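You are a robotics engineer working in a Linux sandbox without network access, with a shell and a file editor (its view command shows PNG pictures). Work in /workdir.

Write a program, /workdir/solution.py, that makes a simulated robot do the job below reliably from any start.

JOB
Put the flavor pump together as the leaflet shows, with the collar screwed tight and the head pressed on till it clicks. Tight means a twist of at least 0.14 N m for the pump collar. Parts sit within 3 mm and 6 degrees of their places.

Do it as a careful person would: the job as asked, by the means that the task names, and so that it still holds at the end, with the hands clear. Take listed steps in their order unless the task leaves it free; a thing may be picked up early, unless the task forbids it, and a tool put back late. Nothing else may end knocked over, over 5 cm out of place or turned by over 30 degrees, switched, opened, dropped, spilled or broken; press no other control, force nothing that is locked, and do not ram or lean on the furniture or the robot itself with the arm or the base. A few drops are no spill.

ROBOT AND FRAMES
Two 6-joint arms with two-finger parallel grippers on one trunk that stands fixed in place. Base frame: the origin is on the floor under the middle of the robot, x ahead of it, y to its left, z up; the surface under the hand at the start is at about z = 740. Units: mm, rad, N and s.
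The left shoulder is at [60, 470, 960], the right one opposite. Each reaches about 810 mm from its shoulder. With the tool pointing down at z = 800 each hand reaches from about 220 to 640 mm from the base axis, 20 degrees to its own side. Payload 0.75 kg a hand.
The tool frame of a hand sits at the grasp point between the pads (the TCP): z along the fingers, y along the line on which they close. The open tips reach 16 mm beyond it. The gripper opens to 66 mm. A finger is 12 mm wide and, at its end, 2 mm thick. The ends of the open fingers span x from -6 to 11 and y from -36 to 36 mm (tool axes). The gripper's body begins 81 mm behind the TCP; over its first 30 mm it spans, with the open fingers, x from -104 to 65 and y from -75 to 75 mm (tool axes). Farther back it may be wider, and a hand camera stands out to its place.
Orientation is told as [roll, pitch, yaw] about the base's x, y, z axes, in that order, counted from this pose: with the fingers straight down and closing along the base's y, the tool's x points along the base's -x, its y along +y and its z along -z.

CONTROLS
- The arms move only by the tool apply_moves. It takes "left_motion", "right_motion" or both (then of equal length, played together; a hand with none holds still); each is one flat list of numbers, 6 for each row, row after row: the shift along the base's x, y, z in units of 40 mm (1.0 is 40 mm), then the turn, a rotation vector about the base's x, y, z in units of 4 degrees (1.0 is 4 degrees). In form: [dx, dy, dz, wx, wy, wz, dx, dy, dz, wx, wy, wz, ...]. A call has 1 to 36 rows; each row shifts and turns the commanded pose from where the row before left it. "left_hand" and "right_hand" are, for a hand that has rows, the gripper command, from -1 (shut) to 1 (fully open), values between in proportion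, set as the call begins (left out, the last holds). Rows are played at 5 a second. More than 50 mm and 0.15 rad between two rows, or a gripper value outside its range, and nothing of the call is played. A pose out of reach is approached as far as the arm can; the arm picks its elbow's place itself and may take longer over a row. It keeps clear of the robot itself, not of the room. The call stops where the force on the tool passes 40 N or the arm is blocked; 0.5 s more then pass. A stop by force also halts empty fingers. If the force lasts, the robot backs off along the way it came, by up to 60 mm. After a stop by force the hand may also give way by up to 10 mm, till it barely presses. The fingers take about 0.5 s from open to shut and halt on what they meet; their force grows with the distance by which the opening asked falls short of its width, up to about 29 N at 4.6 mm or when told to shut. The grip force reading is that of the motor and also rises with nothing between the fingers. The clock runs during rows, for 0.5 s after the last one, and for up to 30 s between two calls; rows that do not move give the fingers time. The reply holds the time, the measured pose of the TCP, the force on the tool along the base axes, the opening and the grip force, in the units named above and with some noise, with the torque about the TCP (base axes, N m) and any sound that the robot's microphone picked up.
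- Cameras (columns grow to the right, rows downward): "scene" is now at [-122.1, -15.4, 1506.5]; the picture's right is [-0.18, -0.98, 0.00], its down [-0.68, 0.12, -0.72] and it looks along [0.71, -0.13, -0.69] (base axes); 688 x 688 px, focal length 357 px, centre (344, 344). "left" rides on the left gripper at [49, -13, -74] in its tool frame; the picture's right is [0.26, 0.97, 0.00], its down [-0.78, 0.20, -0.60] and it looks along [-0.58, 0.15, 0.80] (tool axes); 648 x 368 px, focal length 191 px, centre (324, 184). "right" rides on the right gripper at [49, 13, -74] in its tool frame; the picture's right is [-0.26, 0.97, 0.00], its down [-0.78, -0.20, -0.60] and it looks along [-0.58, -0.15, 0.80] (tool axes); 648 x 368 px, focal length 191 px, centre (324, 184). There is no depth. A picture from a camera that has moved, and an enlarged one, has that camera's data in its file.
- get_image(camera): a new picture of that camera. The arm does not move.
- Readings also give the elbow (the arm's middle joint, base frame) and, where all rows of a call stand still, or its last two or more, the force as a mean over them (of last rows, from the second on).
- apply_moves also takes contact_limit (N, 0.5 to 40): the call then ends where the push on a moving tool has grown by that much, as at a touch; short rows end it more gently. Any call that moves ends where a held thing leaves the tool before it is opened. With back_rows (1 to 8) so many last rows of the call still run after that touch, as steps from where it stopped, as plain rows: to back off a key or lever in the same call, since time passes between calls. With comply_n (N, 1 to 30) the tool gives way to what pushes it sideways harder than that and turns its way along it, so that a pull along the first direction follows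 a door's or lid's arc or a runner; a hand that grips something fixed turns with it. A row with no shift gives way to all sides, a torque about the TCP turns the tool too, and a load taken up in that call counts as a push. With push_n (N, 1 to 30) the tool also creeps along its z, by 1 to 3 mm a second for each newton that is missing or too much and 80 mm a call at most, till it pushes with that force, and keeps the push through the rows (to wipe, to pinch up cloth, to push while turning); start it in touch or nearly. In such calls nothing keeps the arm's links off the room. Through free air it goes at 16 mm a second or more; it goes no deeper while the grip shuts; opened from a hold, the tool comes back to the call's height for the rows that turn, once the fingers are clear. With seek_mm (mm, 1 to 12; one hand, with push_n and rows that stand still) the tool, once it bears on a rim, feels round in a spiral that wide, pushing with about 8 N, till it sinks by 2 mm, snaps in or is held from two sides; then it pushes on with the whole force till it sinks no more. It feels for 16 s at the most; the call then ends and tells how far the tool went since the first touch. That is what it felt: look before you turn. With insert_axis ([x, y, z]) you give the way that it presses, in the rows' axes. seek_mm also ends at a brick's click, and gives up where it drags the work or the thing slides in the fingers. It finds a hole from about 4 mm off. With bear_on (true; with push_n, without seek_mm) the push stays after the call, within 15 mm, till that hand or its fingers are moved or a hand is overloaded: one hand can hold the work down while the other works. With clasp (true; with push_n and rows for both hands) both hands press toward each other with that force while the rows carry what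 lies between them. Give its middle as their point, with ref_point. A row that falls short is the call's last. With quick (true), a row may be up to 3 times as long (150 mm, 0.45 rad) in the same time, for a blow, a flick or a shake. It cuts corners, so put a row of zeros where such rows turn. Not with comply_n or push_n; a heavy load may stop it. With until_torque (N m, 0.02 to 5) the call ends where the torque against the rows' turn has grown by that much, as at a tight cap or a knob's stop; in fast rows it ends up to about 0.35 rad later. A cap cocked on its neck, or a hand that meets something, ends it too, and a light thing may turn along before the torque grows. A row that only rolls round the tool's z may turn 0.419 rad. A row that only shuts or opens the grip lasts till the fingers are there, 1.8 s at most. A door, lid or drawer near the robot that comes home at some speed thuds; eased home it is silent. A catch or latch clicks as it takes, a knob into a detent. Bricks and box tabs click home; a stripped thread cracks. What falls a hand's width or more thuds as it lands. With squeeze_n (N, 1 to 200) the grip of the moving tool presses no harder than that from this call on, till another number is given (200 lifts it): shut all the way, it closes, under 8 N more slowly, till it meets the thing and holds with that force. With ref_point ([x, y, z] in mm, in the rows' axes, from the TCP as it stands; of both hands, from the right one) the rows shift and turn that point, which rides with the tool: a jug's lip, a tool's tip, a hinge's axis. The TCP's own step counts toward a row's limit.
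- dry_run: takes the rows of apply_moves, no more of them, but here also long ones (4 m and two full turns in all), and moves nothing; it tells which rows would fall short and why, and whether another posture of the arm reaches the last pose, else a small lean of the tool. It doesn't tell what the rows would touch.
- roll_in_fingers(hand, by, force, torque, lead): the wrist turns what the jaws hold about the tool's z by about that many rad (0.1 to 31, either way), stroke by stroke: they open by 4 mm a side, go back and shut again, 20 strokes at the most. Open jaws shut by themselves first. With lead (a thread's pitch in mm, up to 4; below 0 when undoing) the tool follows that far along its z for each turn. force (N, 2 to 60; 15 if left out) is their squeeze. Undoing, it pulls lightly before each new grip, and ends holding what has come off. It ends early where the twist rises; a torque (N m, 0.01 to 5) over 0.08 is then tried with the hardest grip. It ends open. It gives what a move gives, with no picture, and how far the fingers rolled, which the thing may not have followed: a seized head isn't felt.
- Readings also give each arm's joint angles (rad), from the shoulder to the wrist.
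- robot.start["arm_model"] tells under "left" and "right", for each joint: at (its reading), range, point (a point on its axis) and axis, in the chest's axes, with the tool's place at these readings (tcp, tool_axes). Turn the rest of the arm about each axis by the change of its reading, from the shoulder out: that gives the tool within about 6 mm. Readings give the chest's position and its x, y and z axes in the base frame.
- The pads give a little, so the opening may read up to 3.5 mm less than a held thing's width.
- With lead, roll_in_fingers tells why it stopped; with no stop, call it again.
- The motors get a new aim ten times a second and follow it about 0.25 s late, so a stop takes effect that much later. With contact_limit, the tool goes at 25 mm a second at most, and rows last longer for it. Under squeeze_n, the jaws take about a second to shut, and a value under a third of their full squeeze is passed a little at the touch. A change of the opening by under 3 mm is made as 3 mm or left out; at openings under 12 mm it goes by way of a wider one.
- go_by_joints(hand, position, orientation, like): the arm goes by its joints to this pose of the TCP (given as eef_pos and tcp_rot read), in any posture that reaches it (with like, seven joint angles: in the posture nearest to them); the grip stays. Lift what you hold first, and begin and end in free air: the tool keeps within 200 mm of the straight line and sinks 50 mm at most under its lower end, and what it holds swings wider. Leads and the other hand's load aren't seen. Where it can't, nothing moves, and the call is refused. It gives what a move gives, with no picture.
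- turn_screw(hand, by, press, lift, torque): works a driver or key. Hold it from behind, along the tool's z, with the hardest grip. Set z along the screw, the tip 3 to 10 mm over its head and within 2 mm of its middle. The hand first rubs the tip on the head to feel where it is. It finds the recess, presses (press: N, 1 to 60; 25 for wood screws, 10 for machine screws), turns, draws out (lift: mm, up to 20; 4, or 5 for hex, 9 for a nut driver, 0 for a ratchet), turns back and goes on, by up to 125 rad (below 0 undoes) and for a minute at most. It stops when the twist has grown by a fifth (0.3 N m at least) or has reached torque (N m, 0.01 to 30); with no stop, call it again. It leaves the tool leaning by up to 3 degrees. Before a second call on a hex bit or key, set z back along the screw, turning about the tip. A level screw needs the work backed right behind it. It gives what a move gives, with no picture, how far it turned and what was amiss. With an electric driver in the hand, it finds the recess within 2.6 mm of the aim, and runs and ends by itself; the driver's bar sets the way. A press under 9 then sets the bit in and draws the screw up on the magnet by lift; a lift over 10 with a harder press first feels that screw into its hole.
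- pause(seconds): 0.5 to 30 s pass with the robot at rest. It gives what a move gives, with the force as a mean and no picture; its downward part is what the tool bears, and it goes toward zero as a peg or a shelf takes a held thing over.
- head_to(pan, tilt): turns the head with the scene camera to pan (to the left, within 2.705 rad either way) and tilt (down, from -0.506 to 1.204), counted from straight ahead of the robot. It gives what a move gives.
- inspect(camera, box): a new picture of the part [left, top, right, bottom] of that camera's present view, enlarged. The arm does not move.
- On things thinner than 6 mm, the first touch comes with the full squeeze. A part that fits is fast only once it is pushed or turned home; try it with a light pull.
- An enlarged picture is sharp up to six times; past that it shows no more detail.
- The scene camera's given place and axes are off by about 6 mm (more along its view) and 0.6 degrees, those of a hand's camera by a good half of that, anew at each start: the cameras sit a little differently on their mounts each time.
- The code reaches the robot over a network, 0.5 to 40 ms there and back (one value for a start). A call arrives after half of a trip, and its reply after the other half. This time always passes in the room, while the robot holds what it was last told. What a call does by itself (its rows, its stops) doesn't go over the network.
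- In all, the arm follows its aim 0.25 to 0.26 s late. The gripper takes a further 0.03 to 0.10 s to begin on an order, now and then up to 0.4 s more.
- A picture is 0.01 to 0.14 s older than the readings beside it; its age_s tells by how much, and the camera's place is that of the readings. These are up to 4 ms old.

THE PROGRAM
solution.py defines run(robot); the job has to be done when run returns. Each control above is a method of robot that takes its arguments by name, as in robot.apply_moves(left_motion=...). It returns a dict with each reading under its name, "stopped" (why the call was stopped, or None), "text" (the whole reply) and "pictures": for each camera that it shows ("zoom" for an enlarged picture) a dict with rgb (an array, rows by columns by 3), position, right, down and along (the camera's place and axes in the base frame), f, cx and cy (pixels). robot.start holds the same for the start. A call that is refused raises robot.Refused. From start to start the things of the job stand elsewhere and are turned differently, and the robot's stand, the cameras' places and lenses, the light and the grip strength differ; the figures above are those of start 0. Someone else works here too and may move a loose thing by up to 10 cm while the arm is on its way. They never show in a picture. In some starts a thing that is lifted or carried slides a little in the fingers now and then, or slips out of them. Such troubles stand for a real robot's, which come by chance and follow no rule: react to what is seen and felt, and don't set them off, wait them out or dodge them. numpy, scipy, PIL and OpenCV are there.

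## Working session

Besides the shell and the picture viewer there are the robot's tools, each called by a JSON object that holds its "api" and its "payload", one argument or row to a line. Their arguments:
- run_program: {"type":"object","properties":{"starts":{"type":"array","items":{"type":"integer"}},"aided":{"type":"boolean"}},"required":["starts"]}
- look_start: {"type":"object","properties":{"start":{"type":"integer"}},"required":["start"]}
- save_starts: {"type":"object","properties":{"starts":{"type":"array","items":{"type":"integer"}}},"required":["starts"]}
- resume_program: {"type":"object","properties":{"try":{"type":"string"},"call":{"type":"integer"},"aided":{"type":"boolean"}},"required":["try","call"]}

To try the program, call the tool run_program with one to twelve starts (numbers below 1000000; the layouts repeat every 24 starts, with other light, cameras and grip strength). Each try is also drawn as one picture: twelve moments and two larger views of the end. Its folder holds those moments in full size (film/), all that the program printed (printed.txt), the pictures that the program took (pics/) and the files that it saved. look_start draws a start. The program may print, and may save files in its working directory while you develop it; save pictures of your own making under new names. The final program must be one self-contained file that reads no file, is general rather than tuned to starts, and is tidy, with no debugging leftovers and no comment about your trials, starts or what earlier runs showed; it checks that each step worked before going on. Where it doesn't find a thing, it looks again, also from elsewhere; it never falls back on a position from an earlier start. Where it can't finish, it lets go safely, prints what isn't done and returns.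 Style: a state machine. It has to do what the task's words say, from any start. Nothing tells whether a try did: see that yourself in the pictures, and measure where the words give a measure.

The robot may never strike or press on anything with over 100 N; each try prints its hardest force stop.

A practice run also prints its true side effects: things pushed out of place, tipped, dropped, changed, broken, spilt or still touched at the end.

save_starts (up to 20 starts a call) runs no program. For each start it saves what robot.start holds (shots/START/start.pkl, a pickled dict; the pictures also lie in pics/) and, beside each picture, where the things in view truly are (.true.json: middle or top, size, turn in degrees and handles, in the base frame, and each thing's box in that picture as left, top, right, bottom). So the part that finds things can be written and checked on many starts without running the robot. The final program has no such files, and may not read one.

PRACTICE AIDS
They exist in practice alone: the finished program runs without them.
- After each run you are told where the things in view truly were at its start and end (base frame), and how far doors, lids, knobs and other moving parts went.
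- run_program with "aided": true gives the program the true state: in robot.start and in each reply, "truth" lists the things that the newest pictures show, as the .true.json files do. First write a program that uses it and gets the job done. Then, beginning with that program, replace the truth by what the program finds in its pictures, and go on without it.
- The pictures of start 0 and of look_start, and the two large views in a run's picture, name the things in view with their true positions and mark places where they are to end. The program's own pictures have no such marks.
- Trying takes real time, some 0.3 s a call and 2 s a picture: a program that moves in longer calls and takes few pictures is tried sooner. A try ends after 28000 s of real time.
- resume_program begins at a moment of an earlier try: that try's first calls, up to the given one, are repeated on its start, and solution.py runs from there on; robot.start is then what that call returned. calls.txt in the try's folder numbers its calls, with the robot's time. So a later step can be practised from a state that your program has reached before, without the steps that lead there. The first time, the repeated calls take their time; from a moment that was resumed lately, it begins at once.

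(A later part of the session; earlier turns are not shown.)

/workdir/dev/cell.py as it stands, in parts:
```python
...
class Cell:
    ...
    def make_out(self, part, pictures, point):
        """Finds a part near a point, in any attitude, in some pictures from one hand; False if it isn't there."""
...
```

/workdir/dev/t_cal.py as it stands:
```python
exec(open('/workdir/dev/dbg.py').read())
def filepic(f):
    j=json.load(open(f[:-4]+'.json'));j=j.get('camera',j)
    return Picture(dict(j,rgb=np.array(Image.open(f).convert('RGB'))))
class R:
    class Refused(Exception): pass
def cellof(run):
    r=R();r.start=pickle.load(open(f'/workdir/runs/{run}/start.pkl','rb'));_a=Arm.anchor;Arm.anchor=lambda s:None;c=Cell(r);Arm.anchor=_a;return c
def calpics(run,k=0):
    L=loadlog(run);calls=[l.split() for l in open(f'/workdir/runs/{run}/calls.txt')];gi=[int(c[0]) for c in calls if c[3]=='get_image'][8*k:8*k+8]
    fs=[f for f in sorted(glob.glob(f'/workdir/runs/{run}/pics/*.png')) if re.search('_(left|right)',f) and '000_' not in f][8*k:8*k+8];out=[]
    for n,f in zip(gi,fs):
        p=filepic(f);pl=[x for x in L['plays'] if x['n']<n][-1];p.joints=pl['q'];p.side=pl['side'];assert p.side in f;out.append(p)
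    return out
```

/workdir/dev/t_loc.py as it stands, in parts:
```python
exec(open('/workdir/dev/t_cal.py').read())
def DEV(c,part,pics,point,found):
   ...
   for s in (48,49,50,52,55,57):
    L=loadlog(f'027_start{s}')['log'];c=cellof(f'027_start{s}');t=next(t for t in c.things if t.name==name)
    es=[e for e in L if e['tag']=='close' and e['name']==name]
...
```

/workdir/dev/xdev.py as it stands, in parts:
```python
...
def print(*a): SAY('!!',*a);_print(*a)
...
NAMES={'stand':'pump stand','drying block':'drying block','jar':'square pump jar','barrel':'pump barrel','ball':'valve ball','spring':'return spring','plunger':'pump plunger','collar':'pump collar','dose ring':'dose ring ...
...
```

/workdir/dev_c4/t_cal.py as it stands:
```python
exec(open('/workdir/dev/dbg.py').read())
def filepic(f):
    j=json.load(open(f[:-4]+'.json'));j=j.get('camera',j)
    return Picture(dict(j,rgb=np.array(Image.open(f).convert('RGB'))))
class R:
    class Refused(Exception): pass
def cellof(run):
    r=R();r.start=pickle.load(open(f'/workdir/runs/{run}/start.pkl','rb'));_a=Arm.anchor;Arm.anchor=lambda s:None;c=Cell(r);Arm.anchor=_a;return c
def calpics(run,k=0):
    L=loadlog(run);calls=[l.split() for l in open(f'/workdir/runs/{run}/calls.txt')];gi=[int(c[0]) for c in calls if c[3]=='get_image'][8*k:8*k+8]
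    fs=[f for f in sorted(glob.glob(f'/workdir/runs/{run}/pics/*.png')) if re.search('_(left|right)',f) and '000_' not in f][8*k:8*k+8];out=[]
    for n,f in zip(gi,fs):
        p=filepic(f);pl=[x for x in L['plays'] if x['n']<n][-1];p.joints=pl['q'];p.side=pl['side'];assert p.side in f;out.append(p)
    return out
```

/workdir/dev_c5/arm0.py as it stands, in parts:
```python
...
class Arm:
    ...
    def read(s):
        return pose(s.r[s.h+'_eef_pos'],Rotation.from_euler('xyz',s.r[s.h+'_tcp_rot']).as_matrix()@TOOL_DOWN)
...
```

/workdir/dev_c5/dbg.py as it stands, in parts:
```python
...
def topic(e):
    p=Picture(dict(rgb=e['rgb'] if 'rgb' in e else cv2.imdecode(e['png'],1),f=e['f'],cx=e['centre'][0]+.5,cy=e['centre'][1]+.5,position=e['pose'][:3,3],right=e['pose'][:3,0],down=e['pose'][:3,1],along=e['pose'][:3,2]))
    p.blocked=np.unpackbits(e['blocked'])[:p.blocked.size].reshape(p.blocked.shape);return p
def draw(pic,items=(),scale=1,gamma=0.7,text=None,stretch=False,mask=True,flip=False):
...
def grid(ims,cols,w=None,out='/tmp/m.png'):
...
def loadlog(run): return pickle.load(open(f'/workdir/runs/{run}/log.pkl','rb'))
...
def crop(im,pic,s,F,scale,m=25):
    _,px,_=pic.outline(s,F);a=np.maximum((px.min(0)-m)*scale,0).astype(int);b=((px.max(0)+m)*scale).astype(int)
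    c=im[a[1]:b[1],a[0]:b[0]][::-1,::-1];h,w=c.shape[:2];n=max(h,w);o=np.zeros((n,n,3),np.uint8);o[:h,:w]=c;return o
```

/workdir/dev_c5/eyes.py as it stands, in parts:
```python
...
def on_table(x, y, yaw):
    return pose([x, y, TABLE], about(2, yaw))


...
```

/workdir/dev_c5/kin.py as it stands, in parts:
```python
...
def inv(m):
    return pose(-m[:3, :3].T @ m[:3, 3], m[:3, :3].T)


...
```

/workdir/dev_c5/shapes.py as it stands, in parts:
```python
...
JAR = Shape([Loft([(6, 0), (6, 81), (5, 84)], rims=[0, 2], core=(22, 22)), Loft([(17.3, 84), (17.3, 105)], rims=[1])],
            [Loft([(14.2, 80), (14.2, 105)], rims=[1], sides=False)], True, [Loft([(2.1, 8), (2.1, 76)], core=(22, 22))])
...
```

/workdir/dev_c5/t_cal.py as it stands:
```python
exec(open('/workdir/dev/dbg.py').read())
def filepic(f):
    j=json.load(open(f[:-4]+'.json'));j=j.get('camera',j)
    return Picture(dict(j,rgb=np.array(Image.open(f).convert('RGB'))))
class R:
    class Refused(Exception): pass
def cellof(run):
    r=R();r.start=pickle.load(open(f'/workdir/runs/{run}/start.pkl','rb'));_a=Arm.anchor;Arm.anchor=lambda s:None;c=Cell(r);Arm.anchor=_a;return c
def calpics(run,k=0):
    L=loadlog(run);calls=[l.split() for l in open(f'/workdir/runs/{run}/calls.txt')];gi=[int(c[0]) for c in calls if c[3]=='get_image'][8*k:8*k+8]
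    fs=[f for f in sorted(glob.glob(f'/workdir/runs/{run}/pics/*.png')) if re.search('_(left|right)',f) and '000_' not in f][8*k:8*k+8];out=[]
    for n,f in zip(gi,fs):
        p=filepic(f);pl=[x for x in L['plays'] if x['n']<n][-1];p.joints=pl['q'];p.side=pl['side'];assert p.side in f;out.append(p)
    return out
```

```bash
cd /workdir; for s in 100 103 107; do echo "== $s"; cut -c1-200 runs/029_start$s/say.txt | grep -v "^RECOVER\|^SURVEY" | head -42; done
```

```text
== 100
CALIBRATE jar call 2 t 1 cpu 0
  calibrated 8 [0.55 0.52 0.36 0.43 0.8  1.18 0.25 0.69] [-8.17  5.74] 1.89
PICK jar call 31 t 80 cpu 36
  plan left 3.25 40.0 
    0 jar [0.16] [ 1.8 -3.2  0.2  0.4 -0.1 -1.4]
!! Setback: the jar isn't where it was
  made out 1 jar [719. 189. 760.] [689.62 181.67 791.77] [(158, 0, -82, 6)]
   truth jar [688.0, 181.0, 792.0] [740.0, 845.0] -76.0 0 @ 50
PICK jar call 50 t 127 cpu 65
  plan left 5.18 44.82 
    2 jar [0.5] [-1.4 -0.2 -2.7  0.3  0.2 -1.9]
    3 jar [0.48 0.36] [ 1.4  0.2  0.7  0.3 -0.1 -1. ]
  gripped [-0.35  1.02 -1.63] 35.0
  stop left stopped in row 10 (left hand): the held thing left the tool; the commanded pose is now the measured one  [686.6  185.61 892.55] 0.0
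!! Setback: the left arm was stopped
  made out 4 jar [689.64 181.67 789.77] [689.34 186.54 791.36] [(123, 0, -120, 43), (48, 151, 173, 65)]
   truth jar [687.0, 185.0, 792.0] [740.0, 845.0] -78.0 0 @ 100
PICK jar call 100 t 297 cpu 123
  plan left 4.92 44.95 
    5 jar [0.52] [ 0.3 -0.6 -0.1 -0.   0.3 -2.3]
    6 jar [0.53 0.47] [-0.3 -0.4  0.4 -0.   0.2 -0.9]
  gripped [-0.23  0.11 -1.56] 35.0
INSERT jar call 131 t 364 cpu 124
  drop jar 0.18 [661.49 155.97 821.23] 26.24
!! Setback: dropped on purpose
  made out 7 jar [719. 177. 760.] [692.95 188.31 766.68] [(152, 88, 18, 0), (64, 46, -6, 5)]
   truth jar [692.0, 187.0, 768.0] [740.0, 796.0] -72.0 90 @ 152
PICK jar call 152 t 407 cpu 160
!! Setback: no hand can take the jar to its place
PICK jar call 158 t 447 cpu 205
!! Setback: no hand can take the jar to its place
PICK jar call 163 t 479 cpu 246
!! Setback: no hand can take the jar to its place
PICK jar call 168 t 512 cpu 286
!! Setback: no hand can take the jar to its place
PICK jar call 173 t 545 cpu 326
!! Setback: no hand can take the jar to its place
GIVE_UP jar call 173 t 545 cpu 366
!! Not done: jar into the square pocket; barrel into the jar; ball into the barrel; spring into the barrel; plunger into the barrel; collar screwed on; dose ring onto the stem; cup into the round pock
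== 103
CALIBRATE jar call 2 t 1 cpu 0
  calibrated 8 [0.66 0.24 0.71 0.58 0.72 0.46 0.55 0.54] [7.75 5.97] 2.01
PICK jar call 31 t 72 cpu 33
  plan left 5.31 50.0 
    0 jar [0.49] [-0.8 -1.1  1.2  0.2 -0.1 -0.8]
    1 jar [0.49 0.33] [-0.3  0.4  0.1  0.2 -0.2 -0. ]
  gripped [ 0.06 -0.06 -0.9 ] 35.5
INSERT jar call 65 t 161 cpu 34
  drop jar 0.72 [549.82   5.89 845.63] 52.41
!! Setback: dropped on purpose
  made out 2 jar [629.  11. 760.] [682.72  48.79 788.44] [(65, 146, -178, 68)]
   truth jar [535.0, -21.0, 823.0] [766.0, 880.0] -97.0 7 @ 86
PICK jar call 86 t 266 cpu 94
!! Setback: no hand can take the jar to its place
  made out 3 jar [629. -22. 760.] [675.83   5.27 797.61] [(59, 150, -178, 5)]
   truth jar [531.0, 9.0, 822.0] [770.0, 875.0] -91.0 0 @ 104
PICK jar call 104 t 332 cpu 144
!! Setback: no hand can take the jar to its place
  made out 4 jar [623.  26. 760.] None []
   truth jar [529.0, -12.0, 823.0] [770.0, 875.0] -90.0 0 @ 120
  made out 5 jar [542.  32. 760.] None []
   truth jar [529.0, -12.0, 822.0] [770.0, 875.0] -89.0 0 @ 130
  made out 6 jar [675.83   5.27 797.61] None []
   truth jar [529.0, -12.0, 822.0] [770.0, 875.0] -89.0 0 @ 139
  made out 7 jar [624. -40. 760.] [675.67   4.94 796.89] [(54, 151, -178, 3)]
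   truth jar [531.0, -1.0, 822.0] [770.0, 875.0] -90.0 0 @ 170
PICK jar call 170 t 597 cpu 265
!! Setback: no hand can take the jar to its place
  made out 8 jar [626.  20. 760.] None []
   truth jar [530.0, -17.0, 823.0] [769.0, 876.0] -89.0 2 @ 186
  made out 9 jar [675.67   4.94 796.89] None []
   truth jar [529.0, -16.0, 822.0] [770.0, 875.0] -89.0 0 @ 195
  made out 10 jar [624. -46. 760.] [684.58 -55.   789.36] [(48, 150, -177, 66)]
   truth jar [532.0, -8.0, 822.0] [770.0, 875.0] -89.0 0 @ 226
PICK jar call 226 t 784 cpu 351
!! Setback: no hand can take the jar to its place
  made out 11 jar [629.  14. 760.] [682.05  48.4  788.69] [(71, 146, -178, 67)]
   truth jar [532.0, -22.0, 823.0] [768.0, 878.0] -86.0 4 @ 242
PICK jar call 242 t 848 cpu 405
!! Setback: no hand can take the jar to its place
  made out 12 jar [635. -28. 760.] [676.61   5.19 797.85] [(66, 149, -177, 0)]
   truth jar [529.0, 0.0, 822.0] [770.0, 875.0] -84.0 0 @ 260
== 107
CALIBRATE jar call 2 t 1 cpu 0
  calibrated 8 [0.06 0.25 0.16 0.25 0.49 0.78 0.39 0.73] [ 2.63 -8.53] 1.9
PICK jar call 31 t 68 cpu 23
  plan left 7.31 50.0 [  0.   0.   1. 400.  60. 740.]
    0 jar [0.44] [-1.8 -1.1  0.7 -0.3  0.   2.8]
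    1 jar [0.43 0.37] [ 0.1  0.   0.2 -0.4 -0.   0.2]
  gripped [ 0.65 -0.8  -1.18] 34.6
SET_DOWN jar call 63 t 142 cpu 40
    2 jar [0.52] [-1.6  0.2  0.1  0.3 -1.6 -0.6]
PICK jar call 82 t 177 cpu 42
  plan right 5.07 50.0 
    3 jar [0.57] [ 0.9 -2.1  0.8 -0.2  0.3 -0.8]
    4 jar [0.57 0.54] [ 0.1  0.4  0.1 -0.2  0.2  0.3]
  gripped [ 0.78  0.11 -1.5 ] 35.6
INSERT jar call 115 t 259 cpu 90
  drop jar 0.48 [482.     7.81 844.86] 47.38
!! Setback: dropped on purpose
  made out 5 jar [524.  90. 760.] [503.6   93.16 767.41] [(138, 89, 90, 0), (138, 89, -89, 89), (63, 97, 84, 1)]
   truth jar [495.0, 96.0, 768.0] [740.0, 796.0] 1.0 90 @ 137
PICK jar call 137 t 308 cpu 105
  plan left 2.74 19.97 [ -1.     0.     0.   382.5   -0.   768.01]
    6 jar [0.57] [ 0.3 -0.4 -0.4 -0.1 -0.1 -0.2]
    7 jar [0.58 0.53] [-0.3  0.4  0.1 -0.1 -0.3  0.1]
  gripped [-1.21  0.73 -0.65] 55.4
SET_DOWN jar call 168 t 384 cpu 160
    8 jar [0.58] [ 1.4  0.3  0.6 -0.1 -0.   0.8]
  made out 9 jar [368.  -1. 760.] [331.74  -1.91 768.02] [(195, 89, -179, 89), (179, 90, 0, 0)]
   truth jar [324.0, 0.0, 768.0] [740.0, 796.0] 90.0 90 @ 198
PICK jar call 198 t 451 cpu 178
  plan right 4.05 39.21 
    10 jar [0.49] [ 0.6 -0.9 -0.3 -0.1  0.2 -0.2]
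  stop right None reach [268.61 -10.65 826.23] 66.0
!! Setback: the right arm was stopped
PICK jar call 210 t 502 cpu 180
  plan right 4.05 39.21 
    11 jar [0.51] [-0.  -0.2  0.1 -0.1 -0.1 -0.2]
  stop right None reach [269.8   -8.22 825.86] 66.0
!! Setback: the right arm was stopped
PICK jar call 222 t 528 cpu 182
  plan right 4.05 39.21 
    12 jar [0.51] [-0.  -0.1 -0.1 -0.1  0.   0.1]
  stop right None reach [269.05 -11.62 826.11] 66.0
```

View /tmp/m.png

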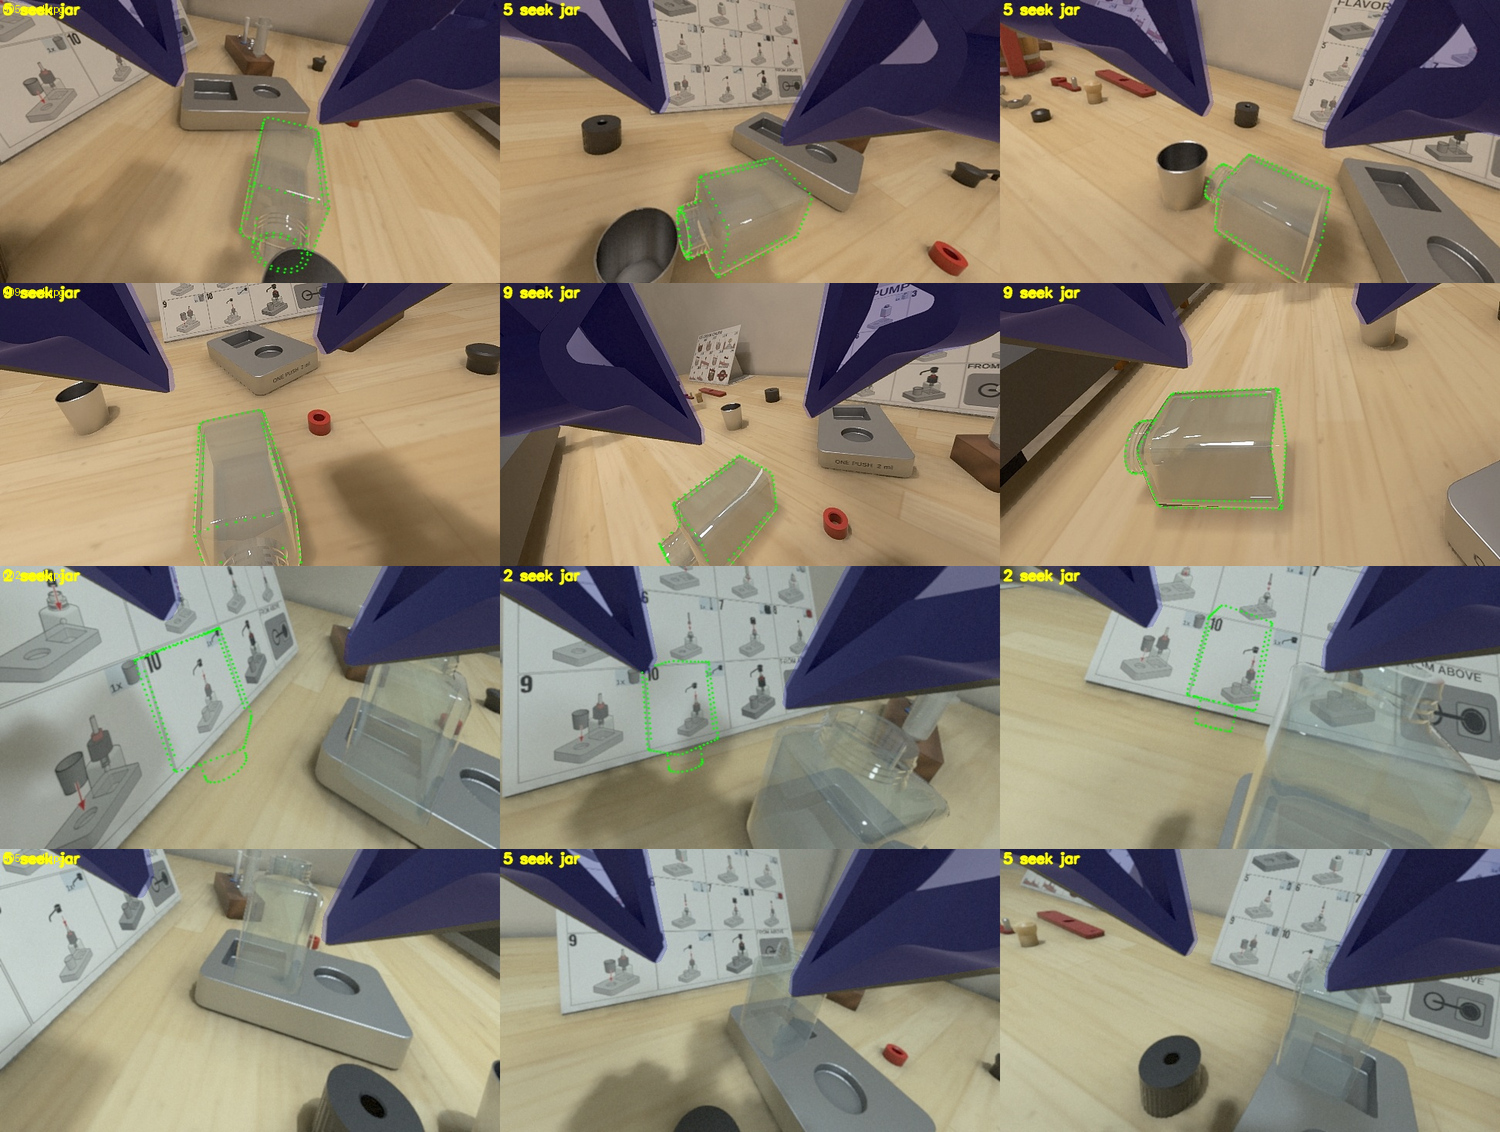

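```bash
cd /workdir/dev
ls ../runs/029_start98; grep -h -o "[^.;]*out of reach[^.]*\." ../runs/029_start107/*.txt | head -2; cat > /tmp/a.py <<'E'
exec(open('/workdir/dev/t_cal.py').read())
L=loadlog('029_start107')
i=[k for k,p in enumerate(L['plays']) if p['n']>198][:8]
for k in i: p=L['plays'][k];print(p['n'],p['q'],p['tool'][:3,3],p['tool'][:3,2],p['text'][:150].replace('\n',' '))
ims=[]
for s in (49,57,50):
    c=cellof(f'027_start{s}');t=c.jar;es=[e for e in loadlog(f'027_start{s}')['log'] if e['tag']=='close' and e['name']=='jar']
    pics=[topic(e) for e in es];t.home=on_table(300,300,0)
    for p in pics: p.arm=c.arms[0];p.tools={c.arms[0]:p.pose}
    c.make_out(t,pics,np.array(es[-1]['truth'][NAMES['jar']]['centre']))
    for p in pics:
        F=inv(p.pose)@t.pose;ims.append(crop(draw(p,[(JAR,F)],2.5,gamma=1,stretch=3,mask=False),p,JAR,F,2.5,10))
grid(ims,3,620)
E
python3 /tmp/a.py
```

```text
ck
pics
printed.txt
say.txt
solution.py
start.pkl
v
199 [ 1.39  0.54  1.72 -0.87  0.95 -1.17] [265.87 -33.91 844.43] [ 0.63  0.03 -0.78] clock: 486.9 left_eef_pos: [360.7, 405.5, 1028.1] left_tcp_rot: [0.024, -0.203, -0.235] left_wrist_force: [0.2, 0.0, 0.5] left_torque: [0.0, 0.01, 0.0
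200 [ 1.39  0.54  1.72 -0.88  0.95 -1.17] [265.66 -34.11 844.03] [ 0.63  0.03 -0.78] clock: 488.2 left_eef_pos: [360.7, 405.5, 1028.1] left_tcp_rot: [0.024, -0.203, -0.235] left_wrist_force: [0.6, -0.2, 0.6] left_torque: [-0.01, -0.02,
203 [ 1.39  0.63  1.61 -0.86  0.96 -1.19] [267.75 -10.03 826.17] [ 0.62  0.03 -0.78] clock: 490.7 left_eef_pos: [360.7, 405.5, 1028.1] left_tcp_rot: [0.024, -0.203, -0.235] left_wrist_force: [0.9, -0.1, 0.9] left_torque: [0.04, 0.02, -
206 [ 1.39  0.58  1.59 -0.82  0.99 -1.24] [266.71  -7.24 853.9 ] [ 0.62  0.04 -0.78] clock: 494.4 left_eef_pos: [361.0, 405.8, 1028.3] left_tcp_rot: [0.024, -0.206, -0.236] left_wrist_force: [2.1, -0.5, -0.5] left_torque: [0.04, 0.07, 
207 [ 0.24 -0.29  1.99 -0.01  1.21  0.06] [ 371.81 -397.56 1032.92] [ 0.25  0.05 -0.97] clock: 502.3 left_eef_pos: [361.1, 405.6, 1029.0] left_tcp_rot: [0.023, -0.208, -0.236] left_wrist_force: [1.3, -0.2, -0.3] left_torque: [0.01, 0.06, 
211 [ 1.39  0.54  1.72 -0.87  0.96 -1.16] [267.11 -36.19 842.89] [ 0.63  0.02 -0.78] clock: 512.9 left_eef_pos: [361.2, 405.8, 1029.3] left_tcp_rot: [0.023, -0.21, -0.234] left_wrist_force: [0.1, -0.9, 1.1] left_torque: [0.01, 0.01, 0.
212 [ 1.39  0.54  1.71 -0.87  0.96 -1.18] [267.04 -34.19 844.34] [ 0.63  0.02 -0.78] clock: 514.2 left_eef_pos: [361.2, 405.8, 1029.4] left_tcp_rot: [0.023, -0.21, -0.234] left_wrist_force: [0.8, 0.0, -0.3] left_torque: [0.03, 0.0, -0.
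215 [ 1.39  0.65  1.59 -0.85  0.97 -1.2 ] [268.65  -7.5  825.7 ] [ 0.62  0.03 -0.78] clock: 516.7 left_eef_pos: [361.2, 405.8, 1029.5] left_tcp_rot: [0.023, -0.211, -0.234] left_wrist_force: [-0.1, 0.1, -0.7] left_torque: [0.02, 0.04, 
```

View /tmp/m.png

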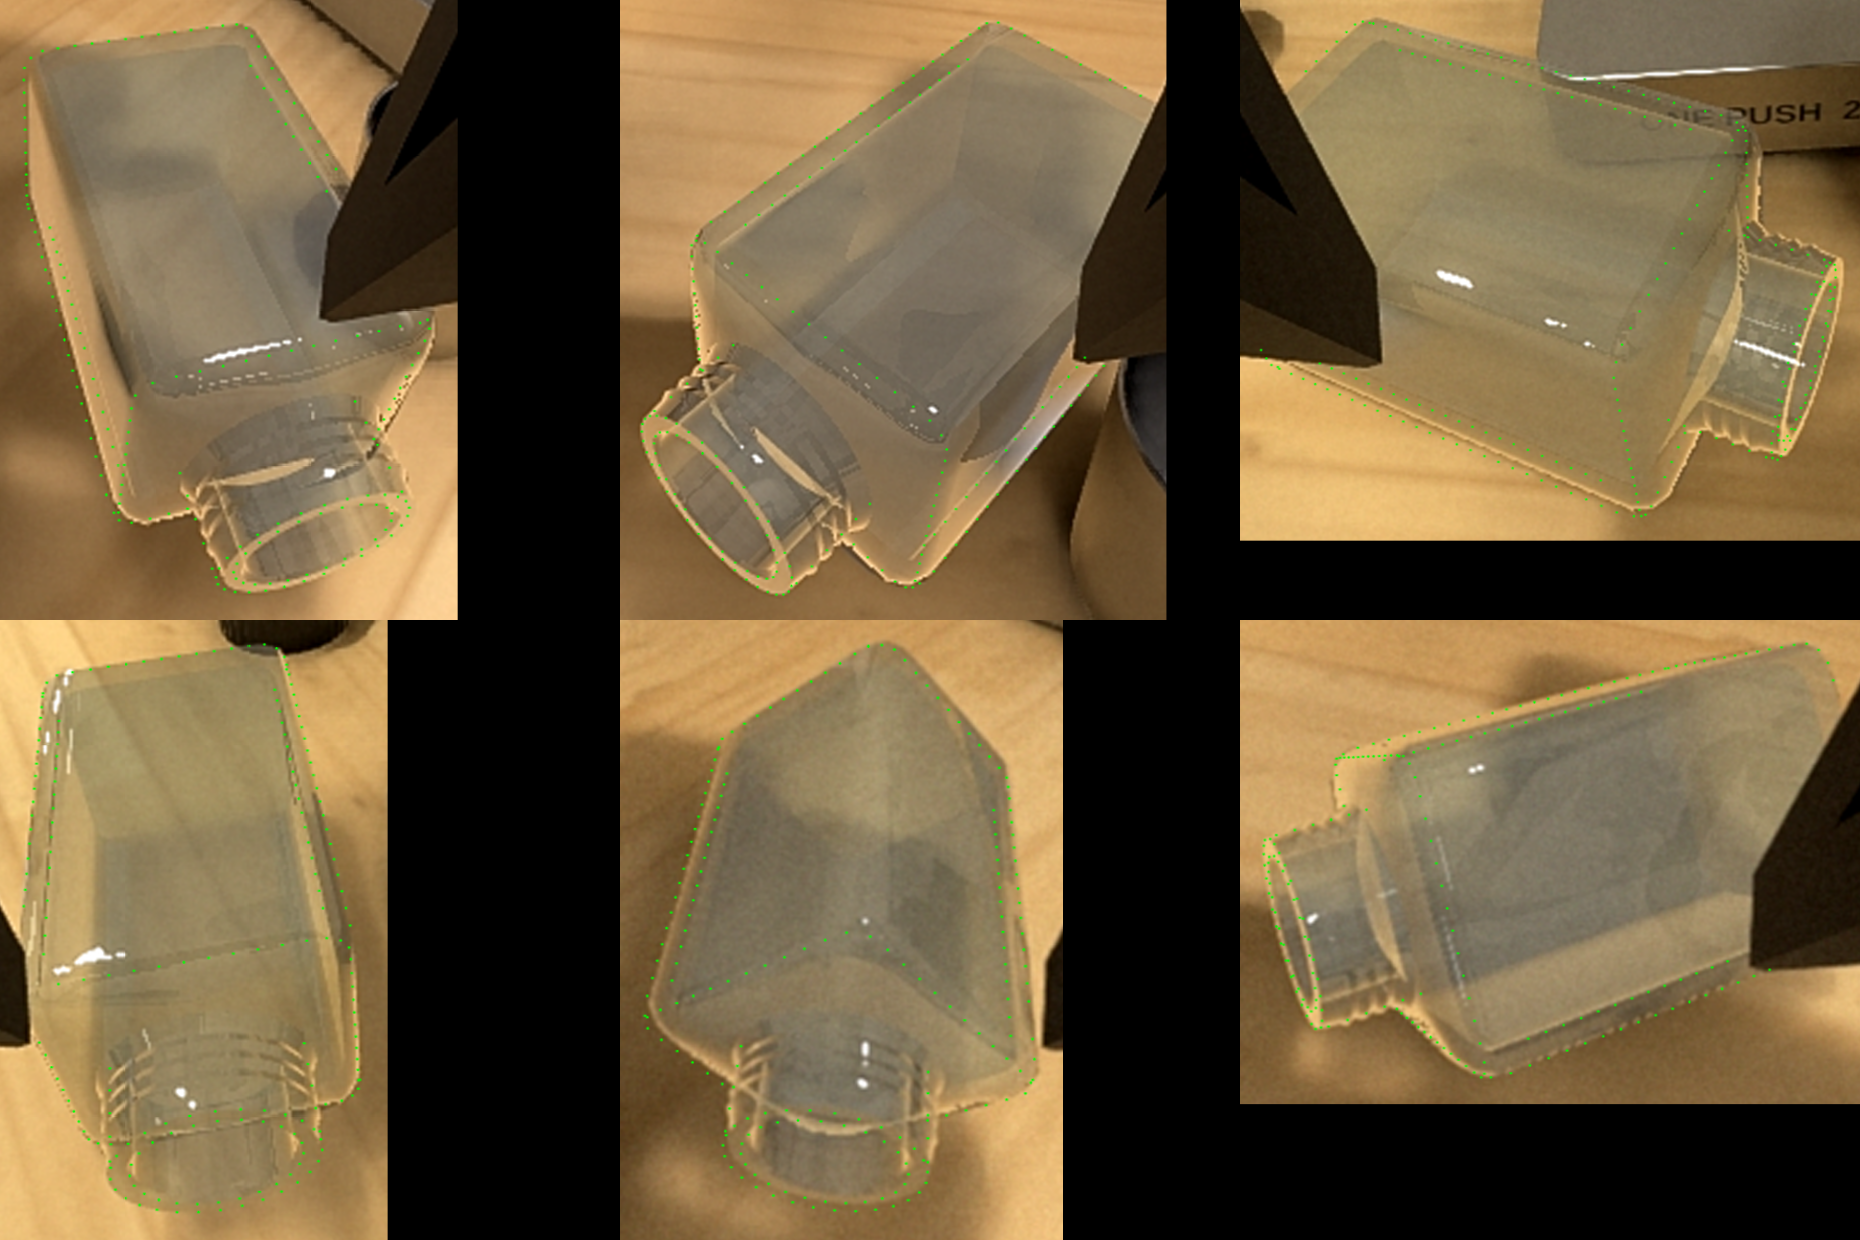

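```bash
cd /workdir; ls; wc -l dev/*.py
```

```text
__pycache__
dev
dev_c4
dev_c5
dev_old
pics
runs
shots
solution.py
start0
   234 dev/arm.py
    58 dev/arm0.py
    11 dev/build.py
   402 dev/cell.py
    67 dev/dbg.py
     5 dev/ed.py
   114 dev/eyes.py
    43 dev/fitstand.py
    10 dev/head.py
   325 dev/job.py
   113 dev/kin.py
    31 dev/mini.py
    59 dev/mock.py
    17 dev/mont.py
    28 dev/plans.py
     7 dev/plays.py
    18 dev/plot.py
   128 dev/scan.py
    30 dev/shapes.py
    28 dev/t_blob.py
     9 dev/t_bore.py
    14 dev/t_cal.py
    21 dev/t_col.py
    19 dev/t_hand.py
    18 dev/t_hand2.py
    17 dev/t_loc.py
    14 dev/t_peer.py
    22 dev/t_scan.py
    24 dev/util.py
   309 dev/vis.py
   274 dev/world.py
    26 dev/x10.py
    18 dev/x11.py
    29 dev/x12.py
    48 dev/x13.py
    30 dev/x14.py
    18 dev/x15.py
    15 dev/x16.py
    35 dev/x17.py
    29 dev/x18.py
    14 dev/x19.py
    29 dev/xc.py
   105 dev/xdev.py
    39 dev/xdrop.py
   101 dev/xlog.py
    18 dev/xslip.py
  3023 total
```

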